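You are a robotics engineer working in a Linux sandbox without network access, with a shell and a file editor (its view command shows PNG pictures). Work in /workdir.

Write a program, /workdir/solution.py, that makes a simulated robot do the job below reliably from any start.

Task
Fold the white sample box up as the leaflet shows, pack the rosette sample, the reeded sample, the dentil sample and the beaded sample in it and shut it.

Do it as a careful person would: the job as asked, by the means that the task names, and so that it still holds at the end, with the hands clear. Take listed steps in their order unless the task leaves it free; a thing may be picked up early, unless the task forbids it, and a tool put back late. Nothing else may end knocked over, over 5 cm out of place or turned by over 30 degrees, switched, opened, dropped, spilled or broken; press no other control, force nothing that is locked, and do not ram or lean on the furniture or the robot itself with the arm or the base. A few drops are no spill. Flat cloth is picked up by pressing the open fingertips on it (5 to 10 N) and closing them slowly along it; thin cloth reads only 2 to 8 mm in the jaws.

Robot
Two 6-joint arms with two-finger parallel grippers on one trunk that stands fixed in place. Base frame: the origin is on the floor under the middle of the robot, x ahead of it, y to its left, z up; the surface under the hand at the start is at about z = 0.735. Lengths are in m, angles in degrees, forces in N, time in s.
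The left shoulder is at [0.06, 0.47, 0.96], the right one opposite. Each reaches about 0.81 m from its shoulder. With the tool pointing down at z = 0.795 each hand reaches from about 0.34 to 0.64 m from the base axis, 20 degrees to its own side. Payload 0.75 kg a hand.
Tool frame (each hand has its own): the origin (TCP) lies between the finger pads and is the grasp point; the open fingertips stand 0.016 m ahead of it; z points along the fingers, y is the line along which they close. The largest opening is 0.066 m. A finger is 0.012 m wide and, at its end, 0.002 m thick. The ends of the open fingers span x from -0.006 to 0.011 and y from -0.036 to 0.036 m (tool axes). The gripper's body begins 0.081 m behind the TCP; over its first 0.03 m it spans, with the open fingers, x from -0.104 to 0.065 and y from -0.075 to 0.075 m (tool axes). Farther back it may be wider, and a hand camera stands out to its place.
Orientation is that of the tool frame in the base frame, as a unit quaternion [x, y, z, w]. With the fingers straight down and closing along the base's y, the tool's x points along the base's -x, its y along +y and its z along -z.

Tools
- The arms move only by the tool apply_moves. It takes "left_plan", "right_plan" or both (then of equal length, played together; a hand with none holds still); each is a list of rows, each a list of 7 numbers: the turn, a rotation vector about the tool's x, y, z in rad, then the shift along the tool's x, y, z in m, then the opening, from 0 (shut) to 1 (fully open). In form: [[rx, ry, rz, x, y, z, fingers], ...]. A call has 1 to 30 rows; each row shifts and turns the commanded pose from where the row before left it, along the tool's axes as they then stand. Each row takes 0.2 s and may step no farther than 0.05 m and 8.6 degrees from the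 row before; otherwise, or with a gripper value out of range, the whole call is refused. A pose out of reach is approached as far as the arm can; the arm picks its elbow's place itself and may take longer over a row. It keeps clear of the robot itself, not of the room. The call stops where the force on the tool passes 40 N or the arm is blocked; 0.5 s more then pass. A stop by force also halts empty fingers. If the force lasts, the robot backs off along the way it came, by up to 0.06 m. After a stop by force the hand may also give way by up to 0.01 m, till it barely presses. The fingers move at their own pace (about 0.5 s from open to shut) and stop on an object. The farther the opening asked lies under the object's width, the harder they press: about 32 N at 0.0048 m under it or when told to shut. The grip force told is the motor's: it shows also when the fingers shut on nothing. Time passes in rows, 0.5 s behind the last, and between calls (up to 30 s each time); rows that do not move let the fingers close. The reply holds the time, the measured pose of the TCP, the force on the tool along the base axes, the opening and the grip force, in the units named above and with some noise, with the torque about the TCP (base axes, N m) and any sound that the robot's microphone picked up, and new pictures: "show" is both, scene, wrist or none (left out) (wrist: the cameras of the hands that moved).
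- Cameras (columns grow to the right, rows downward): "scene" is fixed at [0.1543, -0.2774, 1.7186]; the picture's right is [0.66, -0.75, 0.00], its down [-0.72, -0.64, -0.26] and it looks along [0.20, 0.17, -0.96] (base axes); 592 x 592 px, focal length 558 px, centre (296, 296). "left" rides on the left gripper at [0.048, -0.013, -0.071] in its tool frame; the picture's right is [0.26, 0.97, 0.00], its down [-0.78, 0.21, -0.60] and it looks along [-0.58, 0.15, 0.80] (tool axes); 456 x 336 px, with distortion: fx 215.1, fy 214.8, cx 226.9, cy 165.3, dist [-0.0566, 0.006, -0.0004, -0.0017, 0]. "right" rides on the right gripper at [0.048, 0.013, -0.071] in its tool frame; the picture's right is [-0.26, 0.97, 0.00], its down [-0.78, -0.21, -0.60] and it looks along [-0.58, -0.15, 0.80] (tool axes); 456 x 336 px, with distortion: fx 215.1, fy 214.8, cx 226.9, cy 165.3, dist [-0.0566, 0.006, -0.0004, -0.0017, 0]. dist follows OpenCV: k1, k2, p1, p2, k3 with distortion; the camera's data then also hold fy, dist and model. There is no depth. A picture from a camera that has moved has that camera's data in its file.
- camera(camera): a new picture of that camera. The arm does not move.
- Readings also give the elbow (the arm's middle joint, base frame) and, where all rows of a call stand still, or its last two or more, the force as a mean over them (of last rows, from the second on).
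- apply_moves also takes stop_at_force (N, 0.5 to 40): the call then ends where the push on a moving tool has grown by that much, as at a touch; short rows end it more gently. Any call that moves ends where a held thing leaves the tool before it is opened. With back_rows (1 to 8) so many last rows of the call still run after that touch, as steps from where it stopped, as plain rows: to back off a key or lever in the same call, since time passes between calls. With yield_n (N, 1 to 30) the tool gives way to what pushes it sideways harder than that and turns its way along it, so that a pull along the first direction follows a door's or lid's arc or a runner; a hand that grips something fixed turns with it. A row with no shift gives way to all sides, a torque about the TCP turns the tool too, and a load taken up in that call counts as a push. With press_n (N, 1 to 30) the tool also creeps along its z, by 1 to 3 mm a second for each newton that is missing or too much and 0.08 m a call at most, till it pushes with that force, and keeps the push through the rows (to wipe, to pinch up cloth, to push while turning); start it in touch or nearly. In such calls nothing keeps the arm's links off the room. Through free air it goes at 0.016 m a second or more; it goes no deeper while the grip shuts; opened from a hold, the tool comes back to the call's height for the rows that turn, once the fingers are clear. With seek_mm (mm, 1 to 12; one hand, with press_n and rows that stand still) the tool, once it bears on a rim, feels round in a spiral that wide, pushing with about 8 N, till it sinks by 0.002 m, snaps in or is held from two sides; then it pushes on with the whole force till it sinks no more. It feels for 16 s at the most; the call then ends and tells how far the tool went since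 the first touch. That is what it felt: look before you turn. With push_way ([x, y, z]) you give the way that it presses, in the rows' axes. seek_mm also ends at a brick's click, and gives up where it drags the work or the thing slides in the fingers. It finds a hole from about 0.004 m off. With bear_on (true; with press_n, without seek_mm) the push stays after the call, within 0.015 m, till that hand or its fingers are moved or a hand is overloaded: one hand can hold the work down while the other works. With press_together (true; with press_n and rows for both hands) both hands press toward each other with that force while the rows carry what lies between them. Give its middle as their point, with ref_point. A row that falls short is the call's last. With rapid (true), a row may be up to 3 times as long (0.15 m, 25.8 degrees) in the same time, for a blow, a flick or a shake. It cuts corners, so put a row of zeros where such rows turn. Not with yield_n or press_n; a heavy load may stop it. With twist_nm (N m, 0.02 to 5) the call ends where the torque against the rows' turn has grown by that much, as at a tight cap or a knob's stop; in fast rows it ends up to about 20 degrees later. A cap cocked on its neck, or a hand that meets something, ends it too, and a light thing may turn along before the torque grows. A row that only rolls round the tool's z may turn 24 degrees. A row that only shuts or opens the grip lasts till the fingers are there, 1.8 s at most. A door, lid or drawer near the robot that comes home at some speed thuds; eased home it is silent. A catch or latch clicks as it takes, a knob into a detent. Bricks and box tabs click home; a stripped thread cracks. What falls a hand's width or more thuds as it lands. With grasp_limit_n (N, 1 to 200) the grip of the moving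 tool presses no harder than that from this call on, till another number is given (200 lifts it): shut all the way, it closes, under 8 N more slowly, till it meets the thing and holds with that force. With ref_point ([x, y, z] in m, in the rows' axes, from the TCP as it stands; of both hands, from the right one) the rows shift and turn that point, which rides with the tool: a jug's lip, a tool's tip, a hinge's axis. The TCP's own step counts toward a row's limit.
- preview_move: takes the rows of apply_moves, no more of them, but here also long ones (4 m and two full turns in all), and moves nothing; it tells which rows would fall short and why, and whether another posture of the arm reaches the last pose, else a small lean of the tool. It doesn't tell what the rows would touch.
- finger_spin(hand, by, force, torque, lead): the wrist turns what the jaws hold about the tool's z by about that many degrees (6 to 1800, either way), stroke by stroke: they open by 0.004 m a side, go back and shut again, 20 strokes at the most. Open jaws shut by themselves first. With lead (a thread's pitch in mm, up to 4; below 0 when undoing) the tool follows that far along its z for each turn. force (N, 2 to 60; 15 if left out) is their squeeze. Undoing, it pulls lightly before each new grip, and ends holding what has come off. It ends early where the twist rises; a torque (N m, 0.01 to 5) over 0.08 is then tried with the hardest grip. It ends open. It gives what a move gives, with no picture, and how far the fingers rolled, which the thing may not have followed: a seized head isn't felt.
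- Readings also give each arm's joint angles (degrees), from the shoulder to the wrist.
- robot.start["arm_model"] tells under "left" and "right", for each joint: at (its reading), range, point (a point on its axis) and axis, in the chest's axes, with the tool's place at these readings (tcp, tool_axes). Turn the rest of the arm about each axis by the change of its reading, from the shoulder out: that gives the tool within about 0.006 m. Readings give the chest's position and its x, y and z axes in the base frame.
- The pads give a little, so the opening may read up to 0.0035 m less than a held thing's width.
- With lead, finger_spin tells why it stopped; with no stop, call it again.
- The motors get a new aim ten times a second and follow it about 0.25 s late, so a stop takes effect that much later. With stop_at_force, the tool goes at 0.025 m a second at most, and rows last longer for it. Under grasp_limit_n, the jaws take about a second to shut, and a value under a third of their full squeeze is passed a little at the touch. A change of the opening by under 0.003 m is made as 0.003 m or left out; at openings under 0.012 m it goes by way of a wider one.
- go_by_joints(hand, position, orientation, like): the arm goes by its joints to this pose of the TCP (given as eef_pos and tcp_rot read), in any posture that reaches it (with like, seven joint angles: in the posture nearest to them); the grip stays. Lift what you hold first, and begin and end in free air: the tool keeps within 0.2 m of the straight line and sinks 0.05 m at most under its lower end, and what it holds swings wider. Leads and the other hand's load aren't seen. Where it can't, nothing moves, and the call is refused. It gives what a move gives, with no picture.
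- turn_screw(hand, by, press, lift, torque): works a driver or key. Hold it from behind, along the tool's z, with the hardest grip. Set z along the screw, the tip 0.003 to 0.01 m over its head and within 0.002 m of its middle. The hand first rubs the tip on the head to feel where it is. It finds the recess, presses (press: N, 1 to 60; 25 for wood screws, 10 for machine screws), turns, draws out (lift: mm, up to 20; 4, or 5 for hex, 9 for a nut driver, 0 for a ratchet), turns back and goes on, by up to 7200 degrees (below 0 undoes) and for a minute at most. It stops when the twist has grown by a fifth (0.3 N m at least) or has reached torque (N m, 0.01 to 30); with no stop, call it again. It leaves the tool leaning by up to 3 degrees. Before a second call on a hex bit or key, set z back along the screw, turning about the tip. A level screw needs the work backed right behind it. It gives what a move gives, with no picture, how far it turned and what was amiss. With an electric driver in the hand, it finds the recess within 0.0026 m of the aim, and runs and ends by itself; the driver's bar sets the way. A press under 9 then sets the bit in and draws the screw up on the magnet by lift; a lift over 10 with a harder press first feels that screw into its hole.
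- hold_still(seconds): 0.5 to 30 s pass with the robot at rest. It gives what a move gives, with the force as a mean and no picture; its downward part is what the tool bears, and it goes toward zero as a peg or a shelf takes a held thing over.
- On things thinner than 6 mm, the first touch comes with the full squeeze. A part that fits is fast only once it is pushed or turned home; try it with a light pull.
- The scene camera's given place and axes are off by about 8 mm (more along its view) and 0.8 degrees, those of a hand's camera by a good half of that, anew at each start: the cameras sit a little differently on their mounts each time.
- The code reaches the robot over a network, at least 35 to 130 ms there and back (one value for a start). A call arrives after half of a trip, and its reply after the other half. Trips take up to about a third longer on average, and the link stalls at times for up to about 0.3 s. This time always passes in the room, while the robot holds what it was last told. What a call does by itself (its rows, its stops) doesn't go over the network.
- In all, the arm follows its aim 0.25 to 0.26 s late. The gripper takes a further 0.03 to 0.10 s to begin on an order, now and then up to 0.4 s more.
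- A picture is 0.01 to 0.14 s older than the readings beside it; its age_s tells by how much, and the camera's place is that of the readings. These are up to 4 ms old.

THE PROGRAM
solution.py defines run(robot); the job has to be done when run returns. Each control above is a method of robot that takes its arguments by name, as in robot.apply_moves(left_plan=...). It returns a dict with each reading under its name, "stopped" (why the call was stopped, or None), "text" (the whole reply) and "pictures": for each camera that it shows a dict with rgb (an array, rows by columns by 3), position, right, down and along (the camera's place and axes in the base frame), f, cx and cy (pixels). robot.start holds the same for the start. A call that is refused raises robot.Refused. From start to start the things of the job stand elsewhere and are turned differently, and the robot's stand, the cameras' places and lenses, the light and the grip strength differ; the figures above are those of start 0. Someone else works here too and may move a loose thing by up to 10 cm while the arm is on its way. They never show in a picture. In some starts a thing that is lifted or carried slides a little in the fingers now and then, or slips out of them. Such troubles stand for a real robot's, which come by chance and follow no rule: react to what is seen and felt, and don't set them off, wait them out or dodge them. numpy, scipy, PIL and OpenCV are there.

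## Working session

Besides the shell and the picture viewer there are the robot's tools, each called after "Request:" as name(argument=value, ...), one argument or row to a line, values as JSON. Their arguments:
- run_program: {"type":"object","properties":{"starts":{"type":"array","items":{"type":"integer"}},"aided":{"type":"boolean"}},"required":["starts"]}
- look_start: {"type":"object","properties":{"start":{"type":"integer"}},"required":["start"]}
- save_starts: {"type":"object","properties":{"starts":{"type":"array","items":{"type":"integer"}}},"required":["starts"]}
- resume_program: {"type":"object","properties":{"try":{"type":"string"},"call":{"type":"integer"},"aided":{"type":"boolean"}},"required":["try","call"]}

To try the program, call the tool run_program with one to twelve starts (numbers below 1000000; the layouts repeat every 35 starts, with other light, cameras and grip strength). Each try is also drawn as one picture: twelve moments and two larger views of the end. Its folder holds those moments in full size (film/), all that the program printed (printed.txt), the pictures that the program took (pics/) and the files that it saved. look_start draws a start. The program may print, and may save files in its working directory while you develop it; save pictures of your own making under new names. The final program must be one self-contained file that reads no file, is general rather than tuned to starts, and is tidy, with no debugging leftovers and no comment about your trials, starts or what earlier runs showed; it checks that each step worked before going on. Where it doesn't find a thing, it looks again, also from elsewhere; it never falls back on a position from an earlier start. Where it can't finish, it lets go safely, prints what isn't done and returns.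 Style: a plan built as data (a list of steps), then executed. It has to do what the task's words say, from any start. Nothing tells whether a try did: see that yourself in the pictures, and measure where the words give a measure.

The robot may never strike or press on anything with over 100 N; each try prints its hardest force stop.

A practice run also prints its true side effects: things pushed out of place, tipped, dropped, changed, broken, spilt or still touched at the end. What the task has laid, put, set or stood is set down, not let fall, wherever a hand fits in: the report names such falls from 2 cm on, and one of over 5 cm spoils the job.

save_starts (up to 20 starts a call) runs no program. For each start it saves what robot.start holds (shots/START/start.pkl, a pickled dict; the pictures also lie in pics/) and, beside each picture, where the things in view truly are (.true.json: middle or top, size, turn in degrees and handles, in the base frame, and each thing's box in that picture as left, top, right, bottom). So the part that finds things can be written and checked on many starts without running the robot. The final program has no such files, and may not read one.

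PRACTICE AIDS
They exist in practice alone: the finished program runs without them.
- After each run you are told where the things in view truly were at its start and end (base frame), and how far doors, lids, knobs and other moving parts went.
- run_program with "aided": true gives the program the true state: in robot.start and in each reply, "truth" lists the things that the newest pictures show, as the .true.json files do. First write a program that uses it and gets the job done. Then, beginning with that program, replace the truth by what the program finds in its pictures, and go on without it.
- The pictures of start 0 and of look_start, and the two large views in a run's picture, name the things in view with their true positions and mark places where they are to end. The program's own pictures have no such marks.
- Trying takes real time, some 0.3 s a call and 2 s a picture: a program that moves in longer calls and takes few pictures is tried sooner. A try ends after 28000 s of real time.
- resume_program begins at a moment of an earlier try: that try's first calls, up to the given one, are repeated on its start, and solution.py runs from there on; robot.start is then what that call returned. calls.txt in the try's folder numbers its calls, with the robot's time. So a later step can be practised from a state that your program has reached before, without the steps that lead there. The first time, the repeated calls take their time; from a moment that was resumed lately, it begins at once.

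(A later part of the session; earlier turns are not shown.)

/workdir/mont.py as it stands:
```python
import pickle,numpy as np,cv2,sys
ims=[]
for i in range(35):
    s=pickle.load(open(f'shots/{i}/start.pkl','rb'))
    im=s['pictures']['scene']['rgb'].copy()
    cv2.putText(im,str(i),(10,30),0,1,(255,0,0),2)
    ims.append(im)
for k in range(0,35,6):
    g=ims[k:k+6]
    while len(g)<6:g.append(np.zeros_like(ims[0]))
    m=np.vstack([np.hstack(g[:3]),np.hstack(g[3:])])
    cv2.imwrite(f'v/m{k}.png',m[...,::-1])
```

View /workdir/v/m0.png

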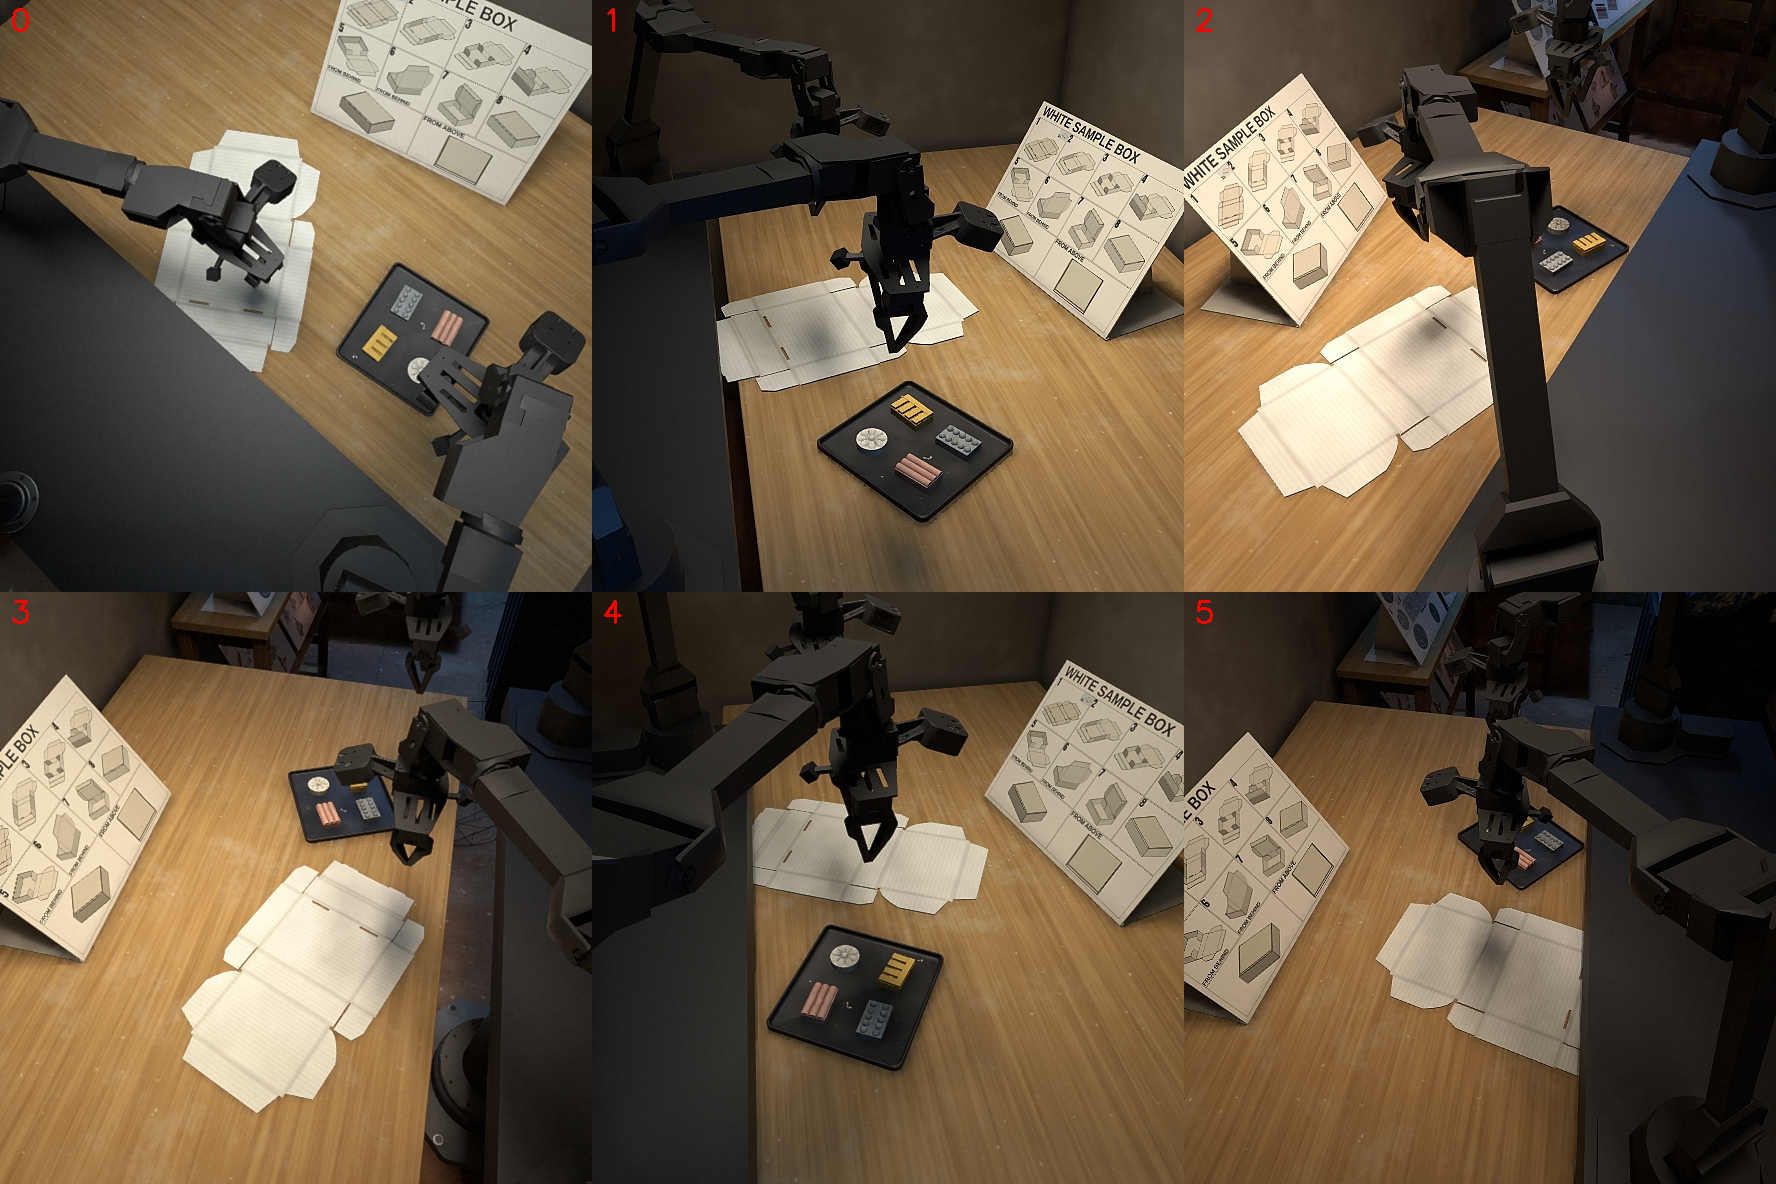

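View /workdir/v/m12.png

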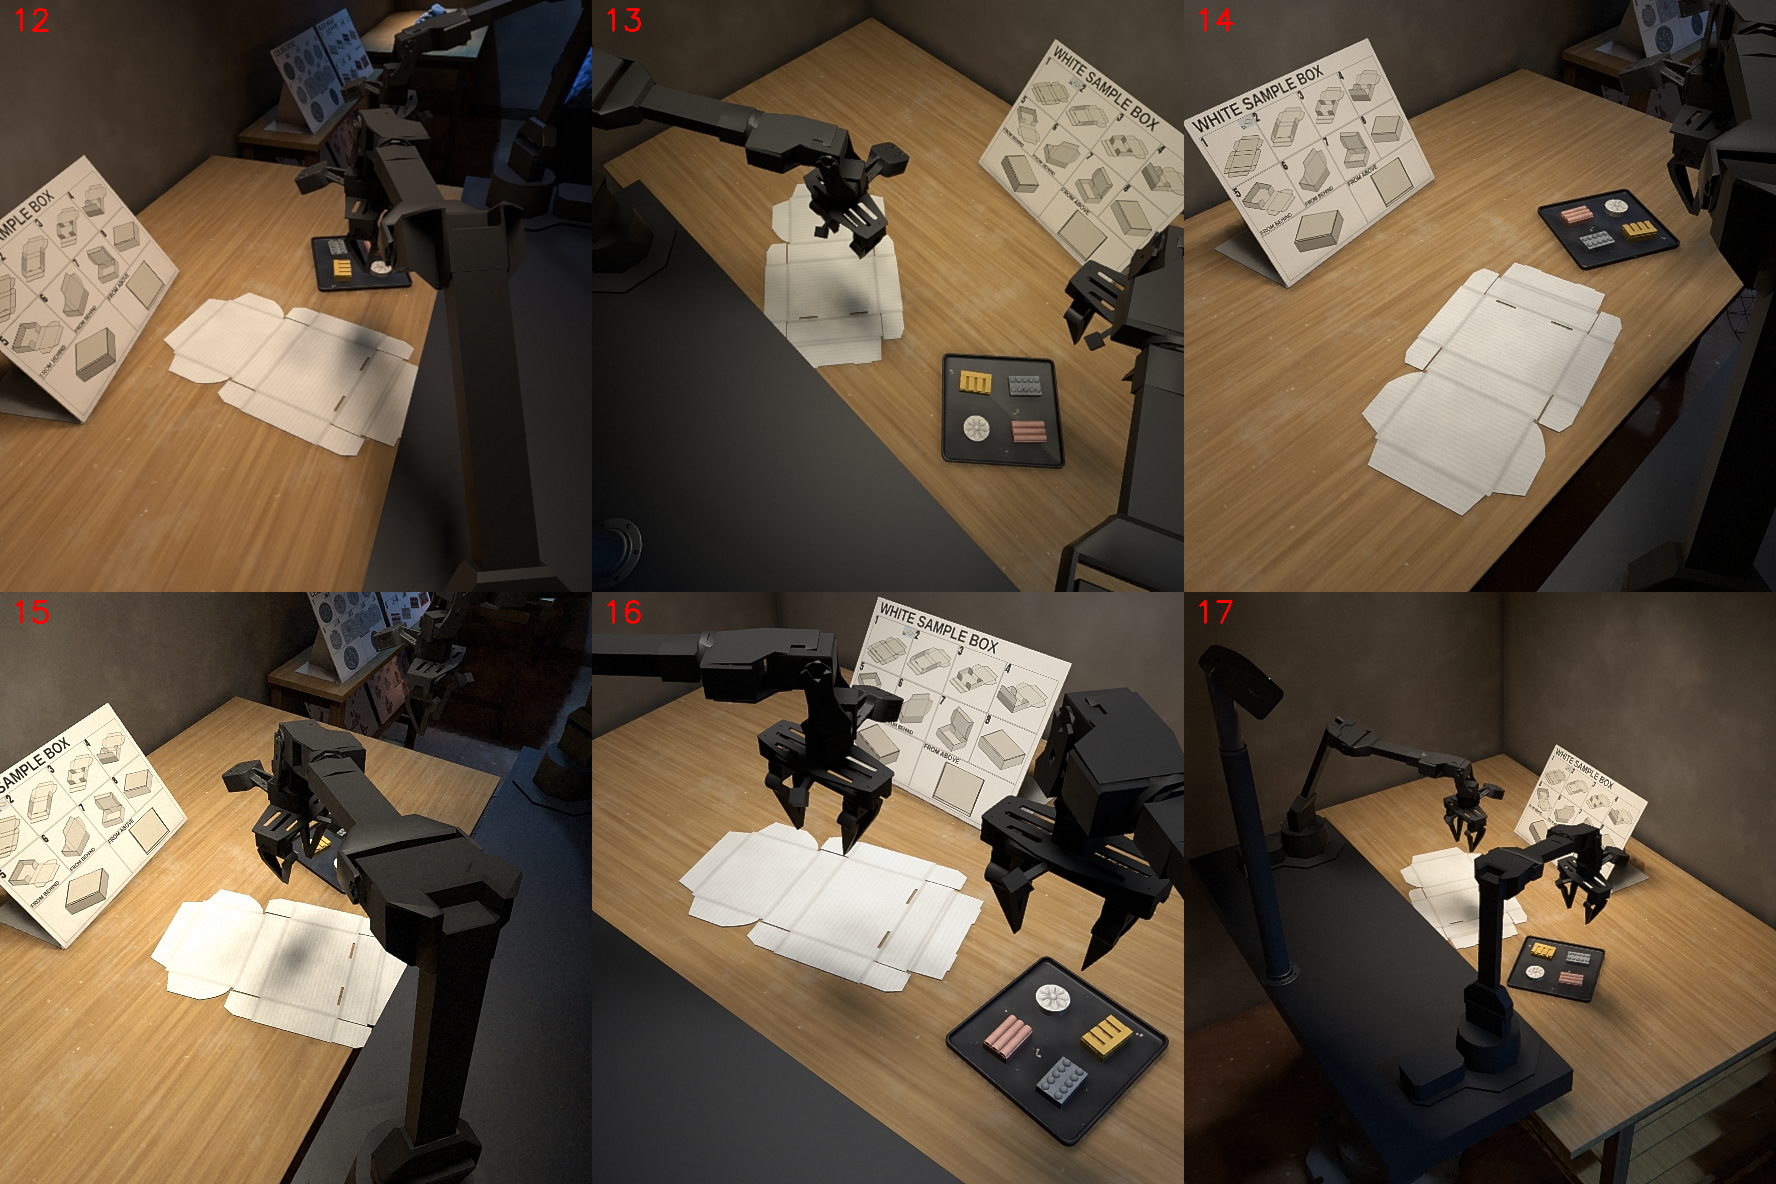

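View /workdir/v/m18.png

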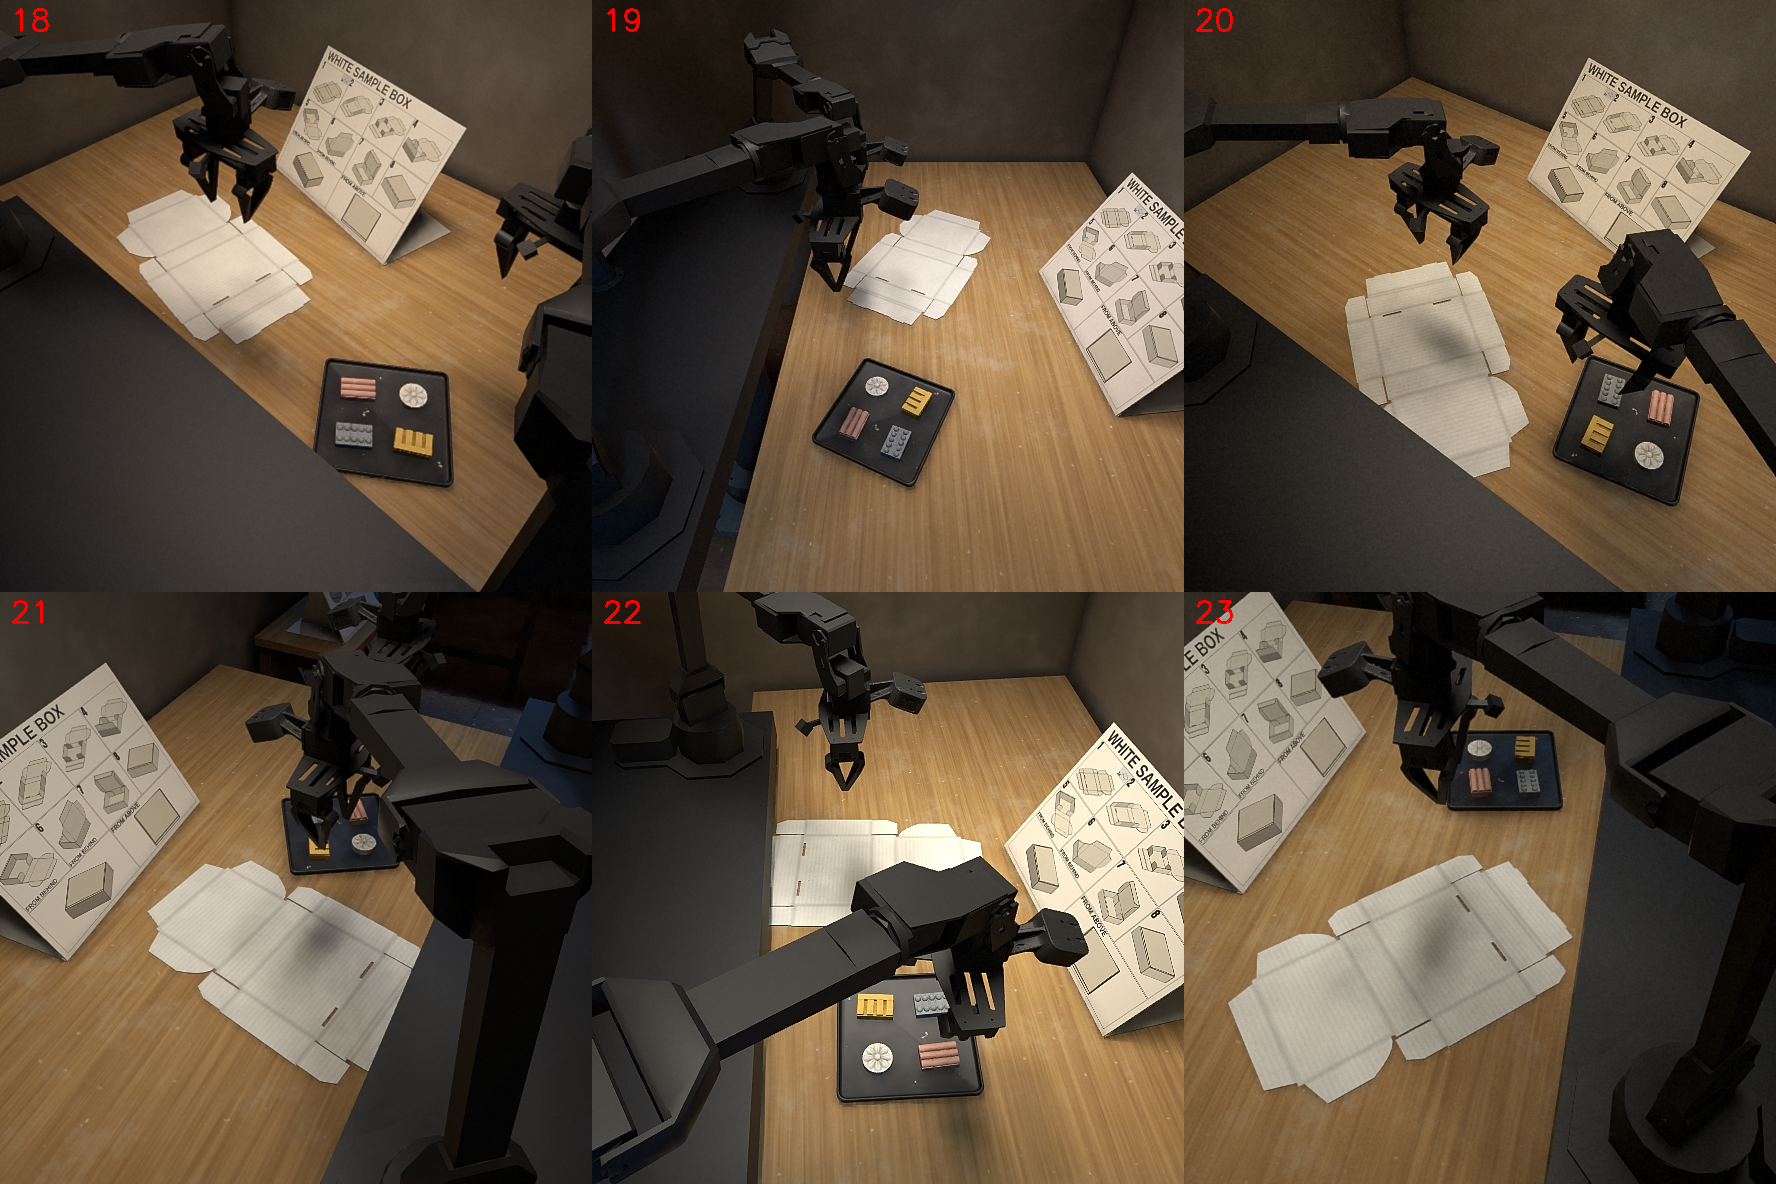

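```bash
cd /workdir; python3 - <<'E'
import json,pickle,numpy as np,collections
D=collections.defaultdict(list)
for i in range(35):
  for cam in ['scene','left','right']:
    t=json.load(open(f'/workdir/shots/{i}/pics/000_{cam}.true.json'))['things']
    d={x['name']:x for x in t}
    b=d.get('white sample box')
    if not b: continue
    # yaw from pivots
    if 'white sample box lid' in d and 'white sample box inner wall' in d:
        v=np.array(d['white sample box lid']['centre'][:2])-d['white sample box inner wall']['centre'][:2]
    else: continue
    v/=np.linalg.norm(v); u=np.array([v[1],-v[0]])
    c=np.array(b['centre'][:2])
    for n,x in d.items():
        if 'pivot' in x:
            f=lambda p:[(np.array(p[:2])-c)@u,(np.array(p[:2])-c)@v,p[2]]
            g=lambda p:[(np.array(p[:2]))@u,(np.array(p[:2]))@v]
            D[n].append(f(x['centre'])+f(x['pivot'])+g(x['axis'])+(f(x['handles'][0]) if 'handles' in x else [0,0,0])+x['shut_open'])
        elif not n.endswith('sample'): D[n+'?'].append([0])
np.set_printoptions(precision=4,suppress=True,linewidth=200)
for n,v in D.items(): print(n[17:].ljust(18),len(v),np.mean(v,0))
E
python3 - <<'E'
import pickle,cv2,numpy as np
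s=pickle.load(open('/workdir/shots/16/start.pkl','rb'))
im=s['pictures']['scene']['rgb']
cv2.imwrite('/workdir/v/a.png',cv2.resize(im[0:250,250:500,::-1],None,fx=4,fy=4,interpolation=cv2.INTER_CUBIC))
E
```

```text
                   12 [0.]
inside?            12 [0.]
front wall         12 [ 0.0002 -0.0953  0.736  -0.     -0.0715  0.736  -0.9984  0.0003  0.      0.      0.     90.      0.    ]
right side         9 [ 0.1154  0.0001  0.736   0.0916 -0.0002  0.736   0.0005 -0.9982  0.      0.      0.     90.      0.    ]
right front ear    9 [ 0.1152 -0.0972  0.736   0.1158 -0.0681  0.736  -0.9982 -0.0005  0.1108 -0.1202  0.736  90.      0.    ]
wall top           12 [-0.0002 -0.122   0.736  -0.0002 -0.1187  0.736  -0.9984  0.0003  0.      0.      0.     90.      0.    ]
inner wall         12 [-0.0001 -0.1487  0.736  -0.0001 -0.1252  0.736  -0.9984  0.0003  0.0001 -0.1638  0.736  90.      0.    ]
back wall          12 [ 0.0002  0.0953  0.736  -0.      0.0717  0.736   0.9984 -0.0003  0.      0.      0.     90.      0.    ]
right back ear     9 [ 0.1147  0.0948  0.736   0.1156  0.0683  0.736   0.9982  0.0005  0.1106  0.1147  0.736  90.      0.    ]
left side          6 [-0.1156  0.0002  0.736  -0.0916 -0.      0.736   0.0008  0.9978  0.      0.      0.     90.      0.    ]
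left back ear      6 [-0.1149  0.0948  0.736  -0.1161  0.0684  0.736   0.9978 -0.0008 -0.1054  0.1149  0.736  90.      0.    ]
lid                12 [-0.0001  0.1851  0.736  -0.0001  0.1184  0.736   0.9984 -0.0003  0.      0.      0.     90.      0.    ]
                   9 [0.]
right lid wing     6 [ 0.1048  0.1877  0.736   0.087   0.1852  0.736   0.0003 -0.999   0.1182  0.1986  0.736  90.      0.    ]
left front ear     3 [-0.115  -0.097   0.736  -0.1159 -0.0679  0.736  -0.9992  0.0024 -0.1053 -0.1201  0.736  90.      0.    ]
left lid wing      3 [-0.1043  0.1889  0.736  -0.0866  0.1855  0.736   0.0024  0.9992 -0.1181  0.1996  0.736  90.      0.    ]
```

View /workdir/v/a.png

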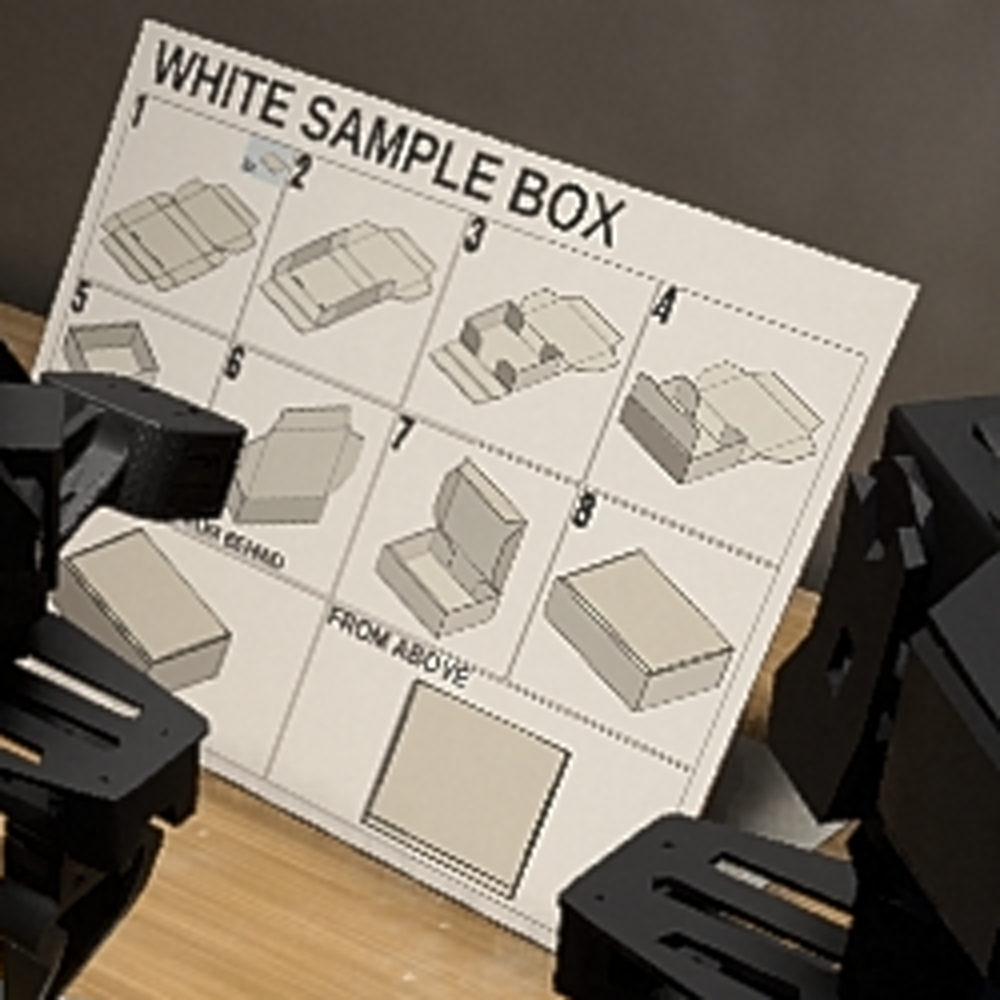

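```bash
cd /workdir; cat > solution.py <<'E'
import numpy as np, os, json, time, sys
from scipy.spatial.transform import Rotation as R
def run(robot):
    print(os.getcwd(), os.listdir('.'), os.path.exists('/workdir/mont.py'))
    print([a for a in dir(robot) if not a.startswith('_')])
    s=robot.start
    print(s.keys())
    print(json.dumps(s.get('truth'))[:6000])
    cur={h:(np.array(s[h+'_eef_pos']),R.from_quat(s[h+'_tcp_rot'])) for h in ('left','right')}
    def move(h,p,rot,g=1,**kw):
        p0,r0=cur[h]; p=np.array(p,float)
        dr=(r0.inv()*rot).as_rotvec()
        n=int(max(1,np.ceil(np.linalg.norm(p-p0)/0.03),np.ceil(np.degrees(np.linalg.norm(dr))/8)))
        rows=[];r=r0
        for i in range(n):
            rows.append(list(dr/n)+list(r.inv().apply((p-p0)/n))+[g]); r=r*R.from_rotvec(dr/n)
        t=time.time()
        o=robot.apply_moves(**{h+'_plan':rows},**kw)
        print('real',time.time()-t, 'target',p,rot.as_quat())
        print(o['text'])
        cur[h]=(p,rot)
        return o
    down=R.from_quat([0,1,0,0])
    o=move('left',[0.30,0.20,1.05],down,show='both')
    print(o.keys()); print(json.dumps(o.get('truth')))
    o=move('right',[0.50,-0.2,1.00],R.from_euler('y',-15,degrees=True)*down,show='both')
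    o=move('right',[0.58,-0.15,0.95],R.from_euler('y',-25,degrees=True)*down,show='both')
    o=move('left',[0.33,0.10,0.9],down,show='both')
    print(robot.preview_move(left_plan=[[0,0,0,-0.3,-0.3,0,1]]))
E
```

```text
(no output)
```

Request:
run_program(
  starts=[0],
  aided=true,
)

```text
start 0: the program ran to its end; ended at 8 s after 5 calls; force stops 0; side effects: none; picture: runs/003_start0/film.png
truly, at the start (base frame, m): white sample box middle [0.292, 0.02, 0.736], turned -59.0 degrees; rosette sample middle [0.374, -0.35, 0.748], turned 7.0 degrees; white sample box inside top [0.293, 0.021, 0.738], turned -59.0 degrees; reeded sample middle [0.464, -0.339, 0.748], turned 11.0 degrees; dentil sample middle [0.364, -0.267, 0.748], turned 2.0 degrees; beaded sample middle [0.454, -0.256, 0.748], turned 10.0 degrees; white sample box front wall middle [0.21, -0.029, 0.736], turned to -0.0 degrees (shut 90.0, open 0.0); white sample box right side middle [0.352, -0.078, 0.736], turned to 0.0 degrees (shut 90.0, open 0.0); white sample box right front ear middle [0.269, -0.129, 0.736], turned to -0.0 degrees (shut 90.0, open 0.0); white sample box wall top middle [0.187, -0.043, 0.736], turned to -0.0 degrees (shut 90.0, open 0.0); white sample box inner wall middle [0.165, -0.057, 0.736], turned to 0.0 degrees (shut 90.0, open 0.0); white sample box back wall middle [0.373, 0.07, 0.736], turned to -0.0 degrees (shut 90.0, open 0.0); white sample box right back ear middle [0.432, -0.028, 0.736], turned to 0.0 degrees (shut 90.0, open 0.0); white sample box left side middle [0.232, 0.119, 0.736], turned to 0.0 degrees (shut 90.0, open 0.0); white sample box left back ear middle [0.313, 0.168, 0.736], turned to 0.0 degrees (shut 90.0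, open 0.0); white sample box lid middle [0.45, 0.117, 0.736], turned to 0.0 degrees (shut 90.0, open 0.0)
truly, at the end (base frame, m): white sample box middle [0.292, 0.02, 0.736], turned -59.0 degrees; rosette sample middle [0.374, -0.35, 0.748], turned 7.0 degrees; white sample box inside top [0.293, 0.021, 0.738], turned -59.0 degrees; reeded sample middle [0.464, -0.339, 0.748], turned 11.0 degrees; dentil sample middle [0.364, -0.267, 0.748], turned 2.0 degrees; white sample box back wall middle [0.373, 0.07, 0.736], turned to -0.0 degrees (shut 90.0, open 0.0); white sample box left back ear middle [0.313, 0.168, 0.736], turned to 0.0 degrees (shut 90.0, open 0.0); white sample box left side middle [0.232, 0.119, 0.736], turned to 0.0 degrees (shut 90.0, open 0.0); white sample box lid middle [0.45, 0.117, 0.736], turned to 0.0 degrees (shut 90.0, open 0.0); white sample box left lid wing middle [0.398, 0.208, 0.736], turned to 0.0 degrees (shut 90.0, open 0.0); white sample box right back ear middle [0.432, -0.028, 0.736], turned to 0.0 degrees (shut 90.0, open 0.0); white sample box front wall middle [0.21, -0.029, 0.736], turned to -0.0 degrees (shut 90.0, open 0.0); white sample box right side middle [0.352, -0.078, 0.736], turned to 0.0 degrees (shut 90.0, open 0.0); leaflet middle [0.777, -0.053, 0.868], turned -78.0 degrees; white sample box right lid wing middle [0.507, 0.029, 0.736], turned to 0.0 degrees (shut 90.0, open 0.0); white sample box wall top middle [0.187, -0.043, 0.736], turned to -0.0 degrees (shut 90.0, open 0.0)
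truly, parts that move: white sample box front wall turns from 90 (shut) to 0 (open) degrees: -0 at the start, -0 to -0 on the way, -0 at the end; white sample box right side turns from 90 (shut) to 0 (open) degrees: 0 at the start, 0 to 0 on the way, 0 at the end; white sample box right front ear turns from 90 (shut) to 0 (open) degrees: -0 at the start, -0 to -0 on the way, -0 at the end; white sample box wall top turns from 90 (shut) to 0 (open) degrees: -0 at the start, -0 to -0 on the way, -0 at the end; white sample box inner wall turns from 90 (shut) to 0 (open) degrees: 0 at the start, 0 to 0 on the way, 0 at the end; white sample box back wall turns from 90 (shut) to 0 (open) degrees: -0 at the start, -0 to -0 on the way, -0 at the end; white sample box right back ear turns from 90 (shut) to 0 (open) degrees: 0 at the start, 0 to 0 on the way, 0 at the end; white sample box left side turns from 90 (shut) to 0 (open) degrees: 0 at the start, 0 to 0 on the way, 0 at the end
0}, {'name': 'reeded sample', 'centre': [0.464, -0.339, 0.748], 'size': [0.056, 0.036, 0.018], 'yaw': 11.0, 'tilt': 0, 'foot_top_z': [0.739, 0.757]}, {'name': 'dentil sample', 'centre': [0.364, -0.267, 0.748], 'size': [0.056, 0.036, 0.018], 'yaw': 2.0, 'tilt': 0, 'foot_top_z': [0.739, 0.757]}, {'name': 'white sample box back wall', 'centre': [0.373, 0.07, 0.736], 'moves': 'turns', 'axis': [0.52, -0.85, 0.0], 'pivot': [0.353, 0.058, 0.736], 'now': -0.0, 'shut_open': [90.0, 0.0]}, {'name': 'white sample box left back ear', 'centre': [0.313, 0.168, 0.736], 'handles': [[0.335, 0.17, 0.736]], 'moves': 'turns', 'axis': [0.52, -0.85, 0.0], 'pivot': [0.29, 0.155, 0.736], 'now': 0.0, 'shut_open': [90.0, 0.0]}, {'name': 'white sample box left side', 'centre': [0.232, 0.119, 0.736], 'moves': 'turns', 'axis':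 [0.85, 0.52, 0.0], 'pivot': [0.244, 0.098, 0.736], 'now': 0.0, 'shut_open': [90.0, 0.0]}, {'name': 'white sample box lid', 'centre': [0.45, 0.117, 0.736], 'moves': 'turns', 'axis': [0.52, -0.85, 0.0], 'pivot': [0.393, 0.082, 0.736], 'now': 0.0, 'shut_open': [90.0, 0.0]}, {'name': 'white sample box left lid wing', 'centre': [0.398, 0.208, 0.736], 'handles': [[0.4, 0.225, 0.736]], 'moves': 'turns', 'axis': [0.85, 0.52, 0.0], 'pivot': [0.404, 0.191, 0.736], 'now': 0.0, 'shut_open': [90.0, 0.0]}, {'name': 'white sample box right back ear', 'centre': [0.432, -0.028, 0.736], 'handles': [[0.447, -0.014, 0.736]], 'moves': 'turns', 'axis': [0.52, -0.85, 0.0], 'pivot': [0.41, -0.043, 0.736], 'now': 0.0, 'shut_open': [90.0, 0.0]}, {'name': 'white sample box front wall', 'centre': [0.21, -0.029, 0.736], 'moves': 'turns', 'axis': [-0.52, 0.85, 0.0], 'pivot': [0.231, -0.017, 0.736], 'now': -0.0, 'shut_open': [90.0, 0.0]}, {'name': 'white sample box right side', 'centre': [0.352, -0.078, 0.736], 'moves': 'turns', 'axis': [-0.85, -0.52, 0.0], 'pivot': [0.339, -0.058, 0.736], 'now': 0.0, 'shut_open': [90.0, 0.0]}, {'name': 'leaflet', 'centre': [0.777, -0.053, 0.868], 'size': [0.42, 0.193, 0.265], 'yaw': -78.0, 'tilt': 0, 'foot_top_z': [0.735, 1.0]}, {'name': 'white sample box right lid wing', 'centre': [0.507, 0.029, 0.736], 'handles': [[0.523, 0.023, 0.736]], 'moves': 'turns', 'axis': [-0.85, -0.52, 0.0], 'pivot': [0.495, 0.043, 0.736], 'now': 0.0, 'shut_open': [90.0, 0.0]}, {'name': 'white sample box wall top', 'centre': [0.187, -0.043, 0.736], 'moves': 'turns', 'axis': [-0.52, 0.85, 0.0], 'pivot': [0.19, -0.041, 0.736], 'now': -0.0, 'shut_open': [90.0, 0.0]}], 'pictures': {}}
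```

```bash
cd /workdir; ls -R runs/003_start0; cut -c1-400 runs/003_start0/printed.txt; cat runs/003_start0/calls.txt | cut -c1-300
```

```text
runs/003_start0:
calls.txt
film
film.png
pics
printed.txt
solution.py

runs/003_start0/film:
00_0s.png
01_0s.png
02_2s.png
03_2s.png
04_5s.png
05_5s.png
06_6s.png
07_6s.png
08_8s.png
09_8s.png
10_8s.png
11_8s.png

runs/003_start0/pics:
000_left.json
000_left.png
000_right.json
000_right.png
000_scene.json
000_scene.png
001_left.json
001_left.png
001_scene.json
001_scene.png
002_right.json
002_right.png
002_scene.json
002_scene.png
003_right.json
003_right.png
003_scene.json
003_scene.png
004_left.json
004_left.png
004_scene.json
004_scene.png
/workdir/runs/003_start0 ['.link', 'solution.py', 'printed.txt', 'pics'] True
['Refused', 'start']
dict_keys(['stopped', 'text', 'time_s', 'left_eef_pos', 'left_tcp_rot', 'left_contact_force', 'left_ft_torque', 'left_opening', 'left_finger_force', 'left_joint angles', 'left_elbow', 'right_eef_pos', 'right_tcp_rot', 'right_contact_force', 'right_ft_torque', 'right_opening', 'right_finger_force', 'right_joint angles', 'right_elbow', 'chest position', 'chest axes', 'truth', 'pictures', 'arm_model'
[{"name": "white sample box", "centre": [0.292, 0.02, 0.736], "size": [0.183, 0.143, 0.003], "yaw": -59.0, "tilt": 0, "foot_top_z": [0.735, 0.738]}, {"name": "rosette sample", "centre": [0.374, -0.35, 0.748], "size": [0.044, 0.044, 0.017], "yaw": 7.0, "tilt": 0, "foot_top_z": [0.739, 0.756]}, {"name": "white sample box inside", "top": [0.293, 0.021, 0.738], "size": [0.156, 0.106], "yaw": -59.0}, {
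real 3.9588701725006104 target [0.3  0.2  1.05] [0. 1. 0. 0.]
time_s: 2.4
left_eef_pos: [0.3018, 0.1983, 1.0456]
left_tcp_rot: [0.0, 1.0, -0.002, -0.004]
left_contact_force: [10.1, -12.3, 3.2]
left_ft_torque: [-0.21, -0.25, 0.04]
left_opening: 0.066
left_finger_force: 0.0
left_joint angles: [48.1, 1.0, 0.0, 91.6, 0.5, 87.6, 48.0]
left_elbow: [0.103, 0.422, 1.2588]
right_eef_pos: [0.2864, -0.3958, 1.0738]
right_tcp_rot: [-0.001, 1.0, -0.002, -0.003]
right_contact_force: [1.5, -0.3, 0.5]
right_ft_torque: [0.11, -0.03, 0.01]
right_opening: 0.066
right_finger_force: 0.1
right_joint angles: [18.2, -22.5, 0.0, 109.9, -0.1, 93.1, 18.0]
right_elbow: [0.003, -0.489, 1.2599]
left joints allow a turn about the tool's z of: [220.0, -120.0]
chest position: [0.0001, -0.0001, 0.96]
chest axes: [[1.0, 0.0, 0.0], [0.0, 1.0, 0.0], [0.0, 0.0, 1.0]]
dict_keys(['stopped', 'text', 'time_s', 'left_eef_pos', 'left_tcp_rot', 'left_contact_force', 'left_ft_torque', 'left_opening', 'left_finger_force', 'left_joint angles', 'left_elbow', 'right_eef_pos', 'right_tcp_rot', 'right_contact_force', 'right_ft_torque', 'right_opening', 'right_finger_force', 'right_joint angles', 'right_elbow', "left joints allow a turn about the tool's z of", 'chest positio
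[{"name": "white sample box", "centre": [0.292, 0.02, 0.736], "size": [0.183, 0.143, 0.003], "yaw": -59.0, "tilt": 0, "foot_top_z": [0.735, 0.738]}, {"name": "rosette sample", "centre": [0.374, -0.35, 0.748], "size": [0.044, 0.044, 0.017], "yaw": 7.0, "tilt": 0, "foot_top_z": [0.739, 0.756]}, {"name": "white sample box inside", "top": [0.293, 0.021, 0.738], "size": [0.156, 0.106], "yaw": -59.0}, {
real 4.3918235301971436 target [ 0.5 -0.2  1. ] [0.         0.99144486 0.         0.13052619]
time_s: 5.0
left_eef_pos: [0.3015, 0.1995, 1.0454]
left_tcp_rot: [0.0, 1.0, -0.001, -0.005]
left_contact_force: [9.2, -11.9, 1.9]
left_ft_torque: [-0.18, -0.26, 0.03]
left_opening: 0.066
left_finger_force: 0.0
left_joint angles: [48.0, 0.8, 0.0, 91.8, 0.5, 87.7, 47.9]
left_elbow: [0.103, 0.422, 1.2588]
right_eef_pos: [0.4964, -0.2025, 0.9988]
right_tcp_rot: [-0.002, 0.992, -0.002, 0.124]
right_contact_force: [-12.2, -9.4, -4.0]
right_ft_torque: [0.08, 0.05, 0.04]
right_opening: 0.066
right_finger_force: 0.0
right_joint angles: [34.7, 22.9, 0.0, 71.1, -8.6, 74.5, 35.9]
right_elbow: [0.2011, -0.3721, 1.213]
right joints allow a turn about the tool's z of: [130.0, -210.0]
chest position: [0.0001, -0.0001, 0.96]
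chest axes: [[1.0, 0.0, 0.0], [0.0, 1.0, 0.0], [0.0, 0.0, 1.0]]
real 2.8114309310913086 target [ 0.58 -0.15  0.95] [0.         0.97629601 0.         0.21643961]
time_s: 6.4
left_eef_pos: [0.3013, 0.1998, 1.0454]
left_tcp_rot: [0.0, 1.0, -0.001, -0.005]
left_contact_force: [7.1, -10.1, 1.8]
left_ft_torque: [-0.17, -0.28, 0.02]
left_opening: 0.066
left_finger_force: 0.1
left_joint angles: [48.0, 0.8, 0.0, 91.9, 0.5, 87.7, 47.9]
left_elbow: [0.1031, 0.423, 1.2591]
right_eef_pos: [0.5778, -0.1543, 0.9489]
right_tcp_rot: [0.001, 0.978, -0.005, 0.209]
right_contact_force: [-15.4, -11.3, -1.4]
right_ft_torque: [-0.07, 0.28, -0.04]
right_opening: 0.066
right_finger_force: 0.2
right_joint angles: [36.1, 40.6, 0.0, 52.8, -15.5, 67.9, 39.6]
right_elbow: [0.254, -0.3281, 1.1488]
right joints allow a turn about the tool's z of: [130.0, -210.0]
chest position: [0.0001, -0.0001, 0.96]
chest axes: [[1.0, 0.0, 0.0], [0.0, 1.0, 0.0], [0.0, 0.0, 1.0]]
real 3.422041654586792 target [0.33 0.1  0.9 ] [0. 1. 0. 0.]
time_s: 8.4
left_eef_pos: [0.3285, 0.1037, 0.9053]
left_tcp_rot: [0.001, 1.0, -0.004, -0.003]
left_contact_force: [-8.9, 12.7, -1.0]
left_ft_torque: [0.27, 0.2, -0.04]
left_opening: 0.066
left_finger_force: 0.0
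left_joint angles: [53.5, 23.3, 0.0, 87.6, 0.6, 68.9, 53.2]
left_elbow: [0.1631, 0.3309, 1.2119]
right_eef_pos: [0.5787, -0.1532, 0.9493]
right_tcp_rot: [0.001, 0.978, -0.004, 0.21]
right_contact_force: [-14.1, -11.6, -2.2]
right_ft_torque: [-0.05, 0.21, -0.02]
right_opening: 0.066
right_finger_force: 0.1
right_joint angles: [36.1, 40.8, 0.0, 52.4, -15.6, 67.9, 39.6]
right_elbow: [0.2551, -0.3279, 1.148]
left joints allow a turn about the tool's z of: [220.0, -120.0]
chest position: [0.0001, -0.0001, 0.96]
chest axes: [[1.0, 0.0, 0.0], [0.0, 1.0, 0.0], [0.0, 0.0, 1.0]]
{'stopped': None, 'text': 'left hand would fall short: row 1 (row 1: the arm is stretched; short by 0.294 m and 0.0 degrees; no clear posture reaches the last pose from here)', 'left hand would fall short': 'row 1 (row 1: the arm is stretched; short by 0.294 m and 0.0 degrees; no clear posture reaches the last pose from here)', 'truth': [{'name': 'white sample box', 'centre': [0.292, 0.02, 0.736],
1 2.4 s apply_moves
2 5.0 s apply_moves
3 6.4 s apply_moves
4 8.4 s apply_moves
5 8.4 s preview_move
```

```bash
cd /workdir; cat > tile.py <<'E'
import sys,cv2,numpy as np
# tile.py out scale cols files...
out,sc,cols=sys.argv[1],float(sys.argv[2]),int(sys.argv[3])
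ims=[]
for f in sys.argv[4:]:
    im=cv2.imread(f); im=cv2.resize(im,None,fx=sc,fy=sc,interpolation=cv2.INTER_CUBIC if sc>1 else cv2.INTER_AREA)
    cv2.putText(im,f.split('/')[-1][:-4],(4,14),0,0.5,(0,0,255),1); ims.append(im)
H=max(i.shape[0] for i in ims);W=max(i.shape[1] for i in ims)
rows=-(-len(ims)//cols); m=np.zeros((rows*H,cols*W,3),np.uint8)
for k,i in enumerate(ims): m[k//cols*H:k//cols*H+i.shape[0],k%cols*W:k%cols*W+i.shape[1]]=i
cv2.imwrite(out,m)
E
P=runs/003_start0/pics; python3 tile.py v/a.png 2 2 $P/001_left.png $P/002_right.png $P/003_right.png $P/004_left.png
```

```text
(no output)
```

View /workdir/v/a.png

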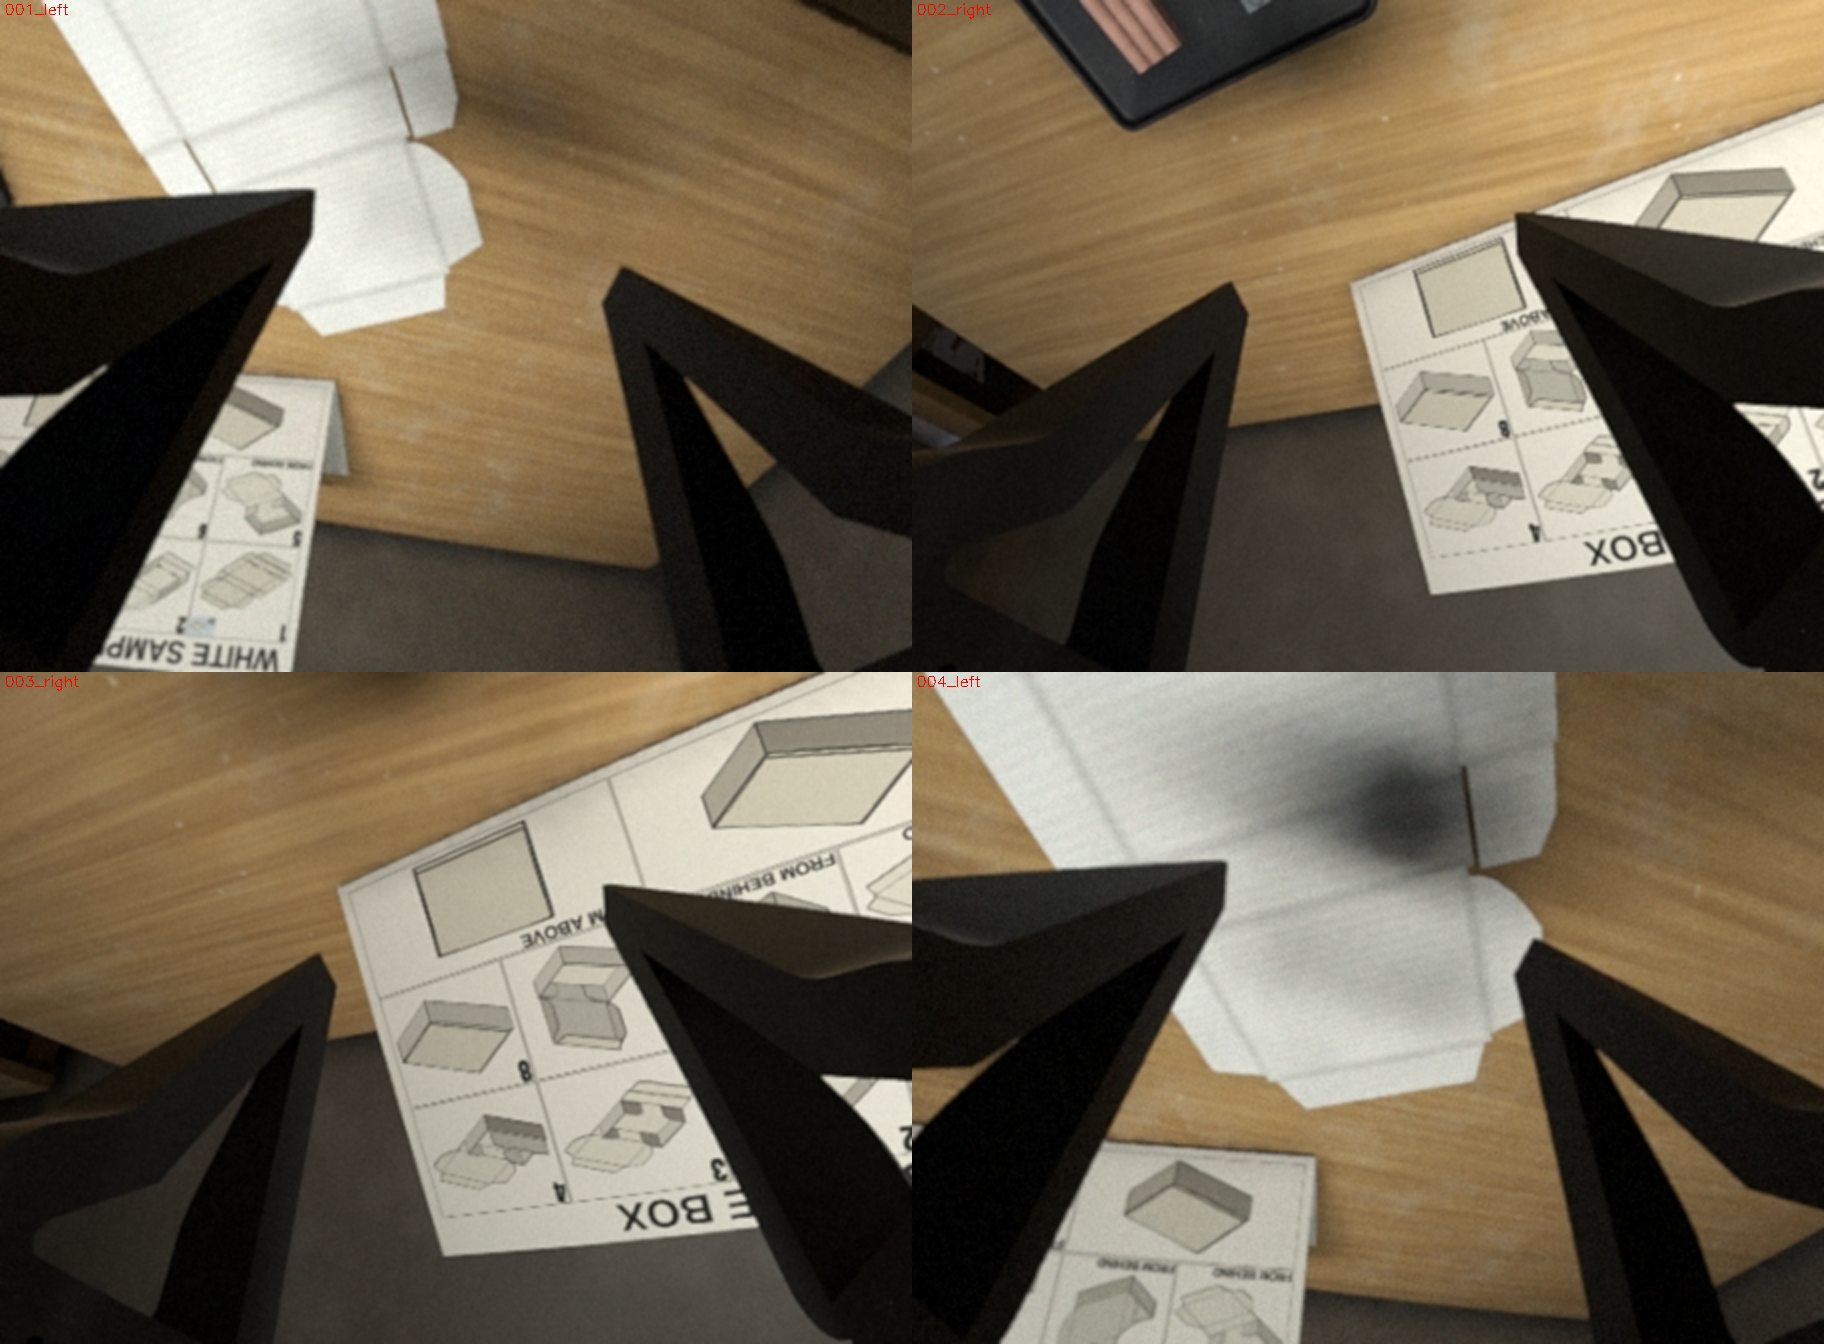

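```bash
cd /workdir; grep -o '"name": "[^"]*"' runs/003_start0/printed.txt shots/*/pics/*.true.json -h | sort | uniq -c; cat > rect.py <<'E'
import pickle,json,numpy as np,cv2
def proj(c,P):
    Rm=np.array([c['right'],c['down'],c['along']]); q=(P-np.array(c['position']))@Rm.T
    x=q[...,0]/q[...,2]; y=q[...,1]/q[...,2]
    if 'dist' in c:
        k1,k2,p1,p2,k3=c['dist']; r=x*x+y*y; f=1+k1*r+k2*r*r+k3*r**3
        x,y=x*f+2*p1*x*y+p2*(r+2*x*x),y*f+p1*(r+2*y*y)+2*p2*x*y
    return np.stack([c['f']*x+c['cx'],c.get('fy',c['f'])*y+c['cy']],-1)
S=2500
uu,vv=np.meshgrid(np.arange(-0.17,0.17,1/S),np.arange(0.32,-0.21,-1/S))
ims=[]
for i in [14,16,23,3,19,18,20,12]:
    s=pickle.load(open(f'shots/{i}/start.pkl','rb')); c=s['pictures']['scene']
    b=json.load(open(f'shots/{i}/pics/000_scene.true.json'))['things'][0]
    a=np.radians(b['yaw']); 
    P=np.stack([b['centre'][0]+uu*np.cos(a)-vv*np.sin(a),b['centre'][1]+uu*np.sin(a)+vv*np.cos(a),uu*0+0.738],-1)
    m=proj(c,P).astype(np.float32)-0.5
    im=cv2.remap(c['rgb'],m[...,0],m[...,1],cv2.INTER_CUBIC)
    ims.append(im)
cv2.imwrite('v/a.png',np.hstack(ims[:2])[...,::-1])
E
python3 rect.py
```

```text
    107 "name": "beaded sample"
    107 "name": "dentil sample"
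    107 "name": "reeded sample"
    107 "name": "rosette sample"
     85 "name": "sample tray"
    104 "name": "white sample box back wall"
    104 "name": "white sample box front wall"
     82 "name": "white sample box inner wall"
    107 "name": "white sample box inside"
     71 "name": "white sample box left back ear"
     69 "name": "white sample box left front ear"
     16 "name": "white sample box left lid wing"
    101 "name": "white sample box left side"
      4 "name": "white sample box lid flap"
     38 "name": "white sample box lid"
     71 "name": "white sample box right back ear"
     91 "name": "white sample box right front ear"
     27 "name": "white sample box right lid wing"
    103 "name": "white sample box right side"
     98 "name": "white sample box wall top"
    107 "name": "white sample box"
```

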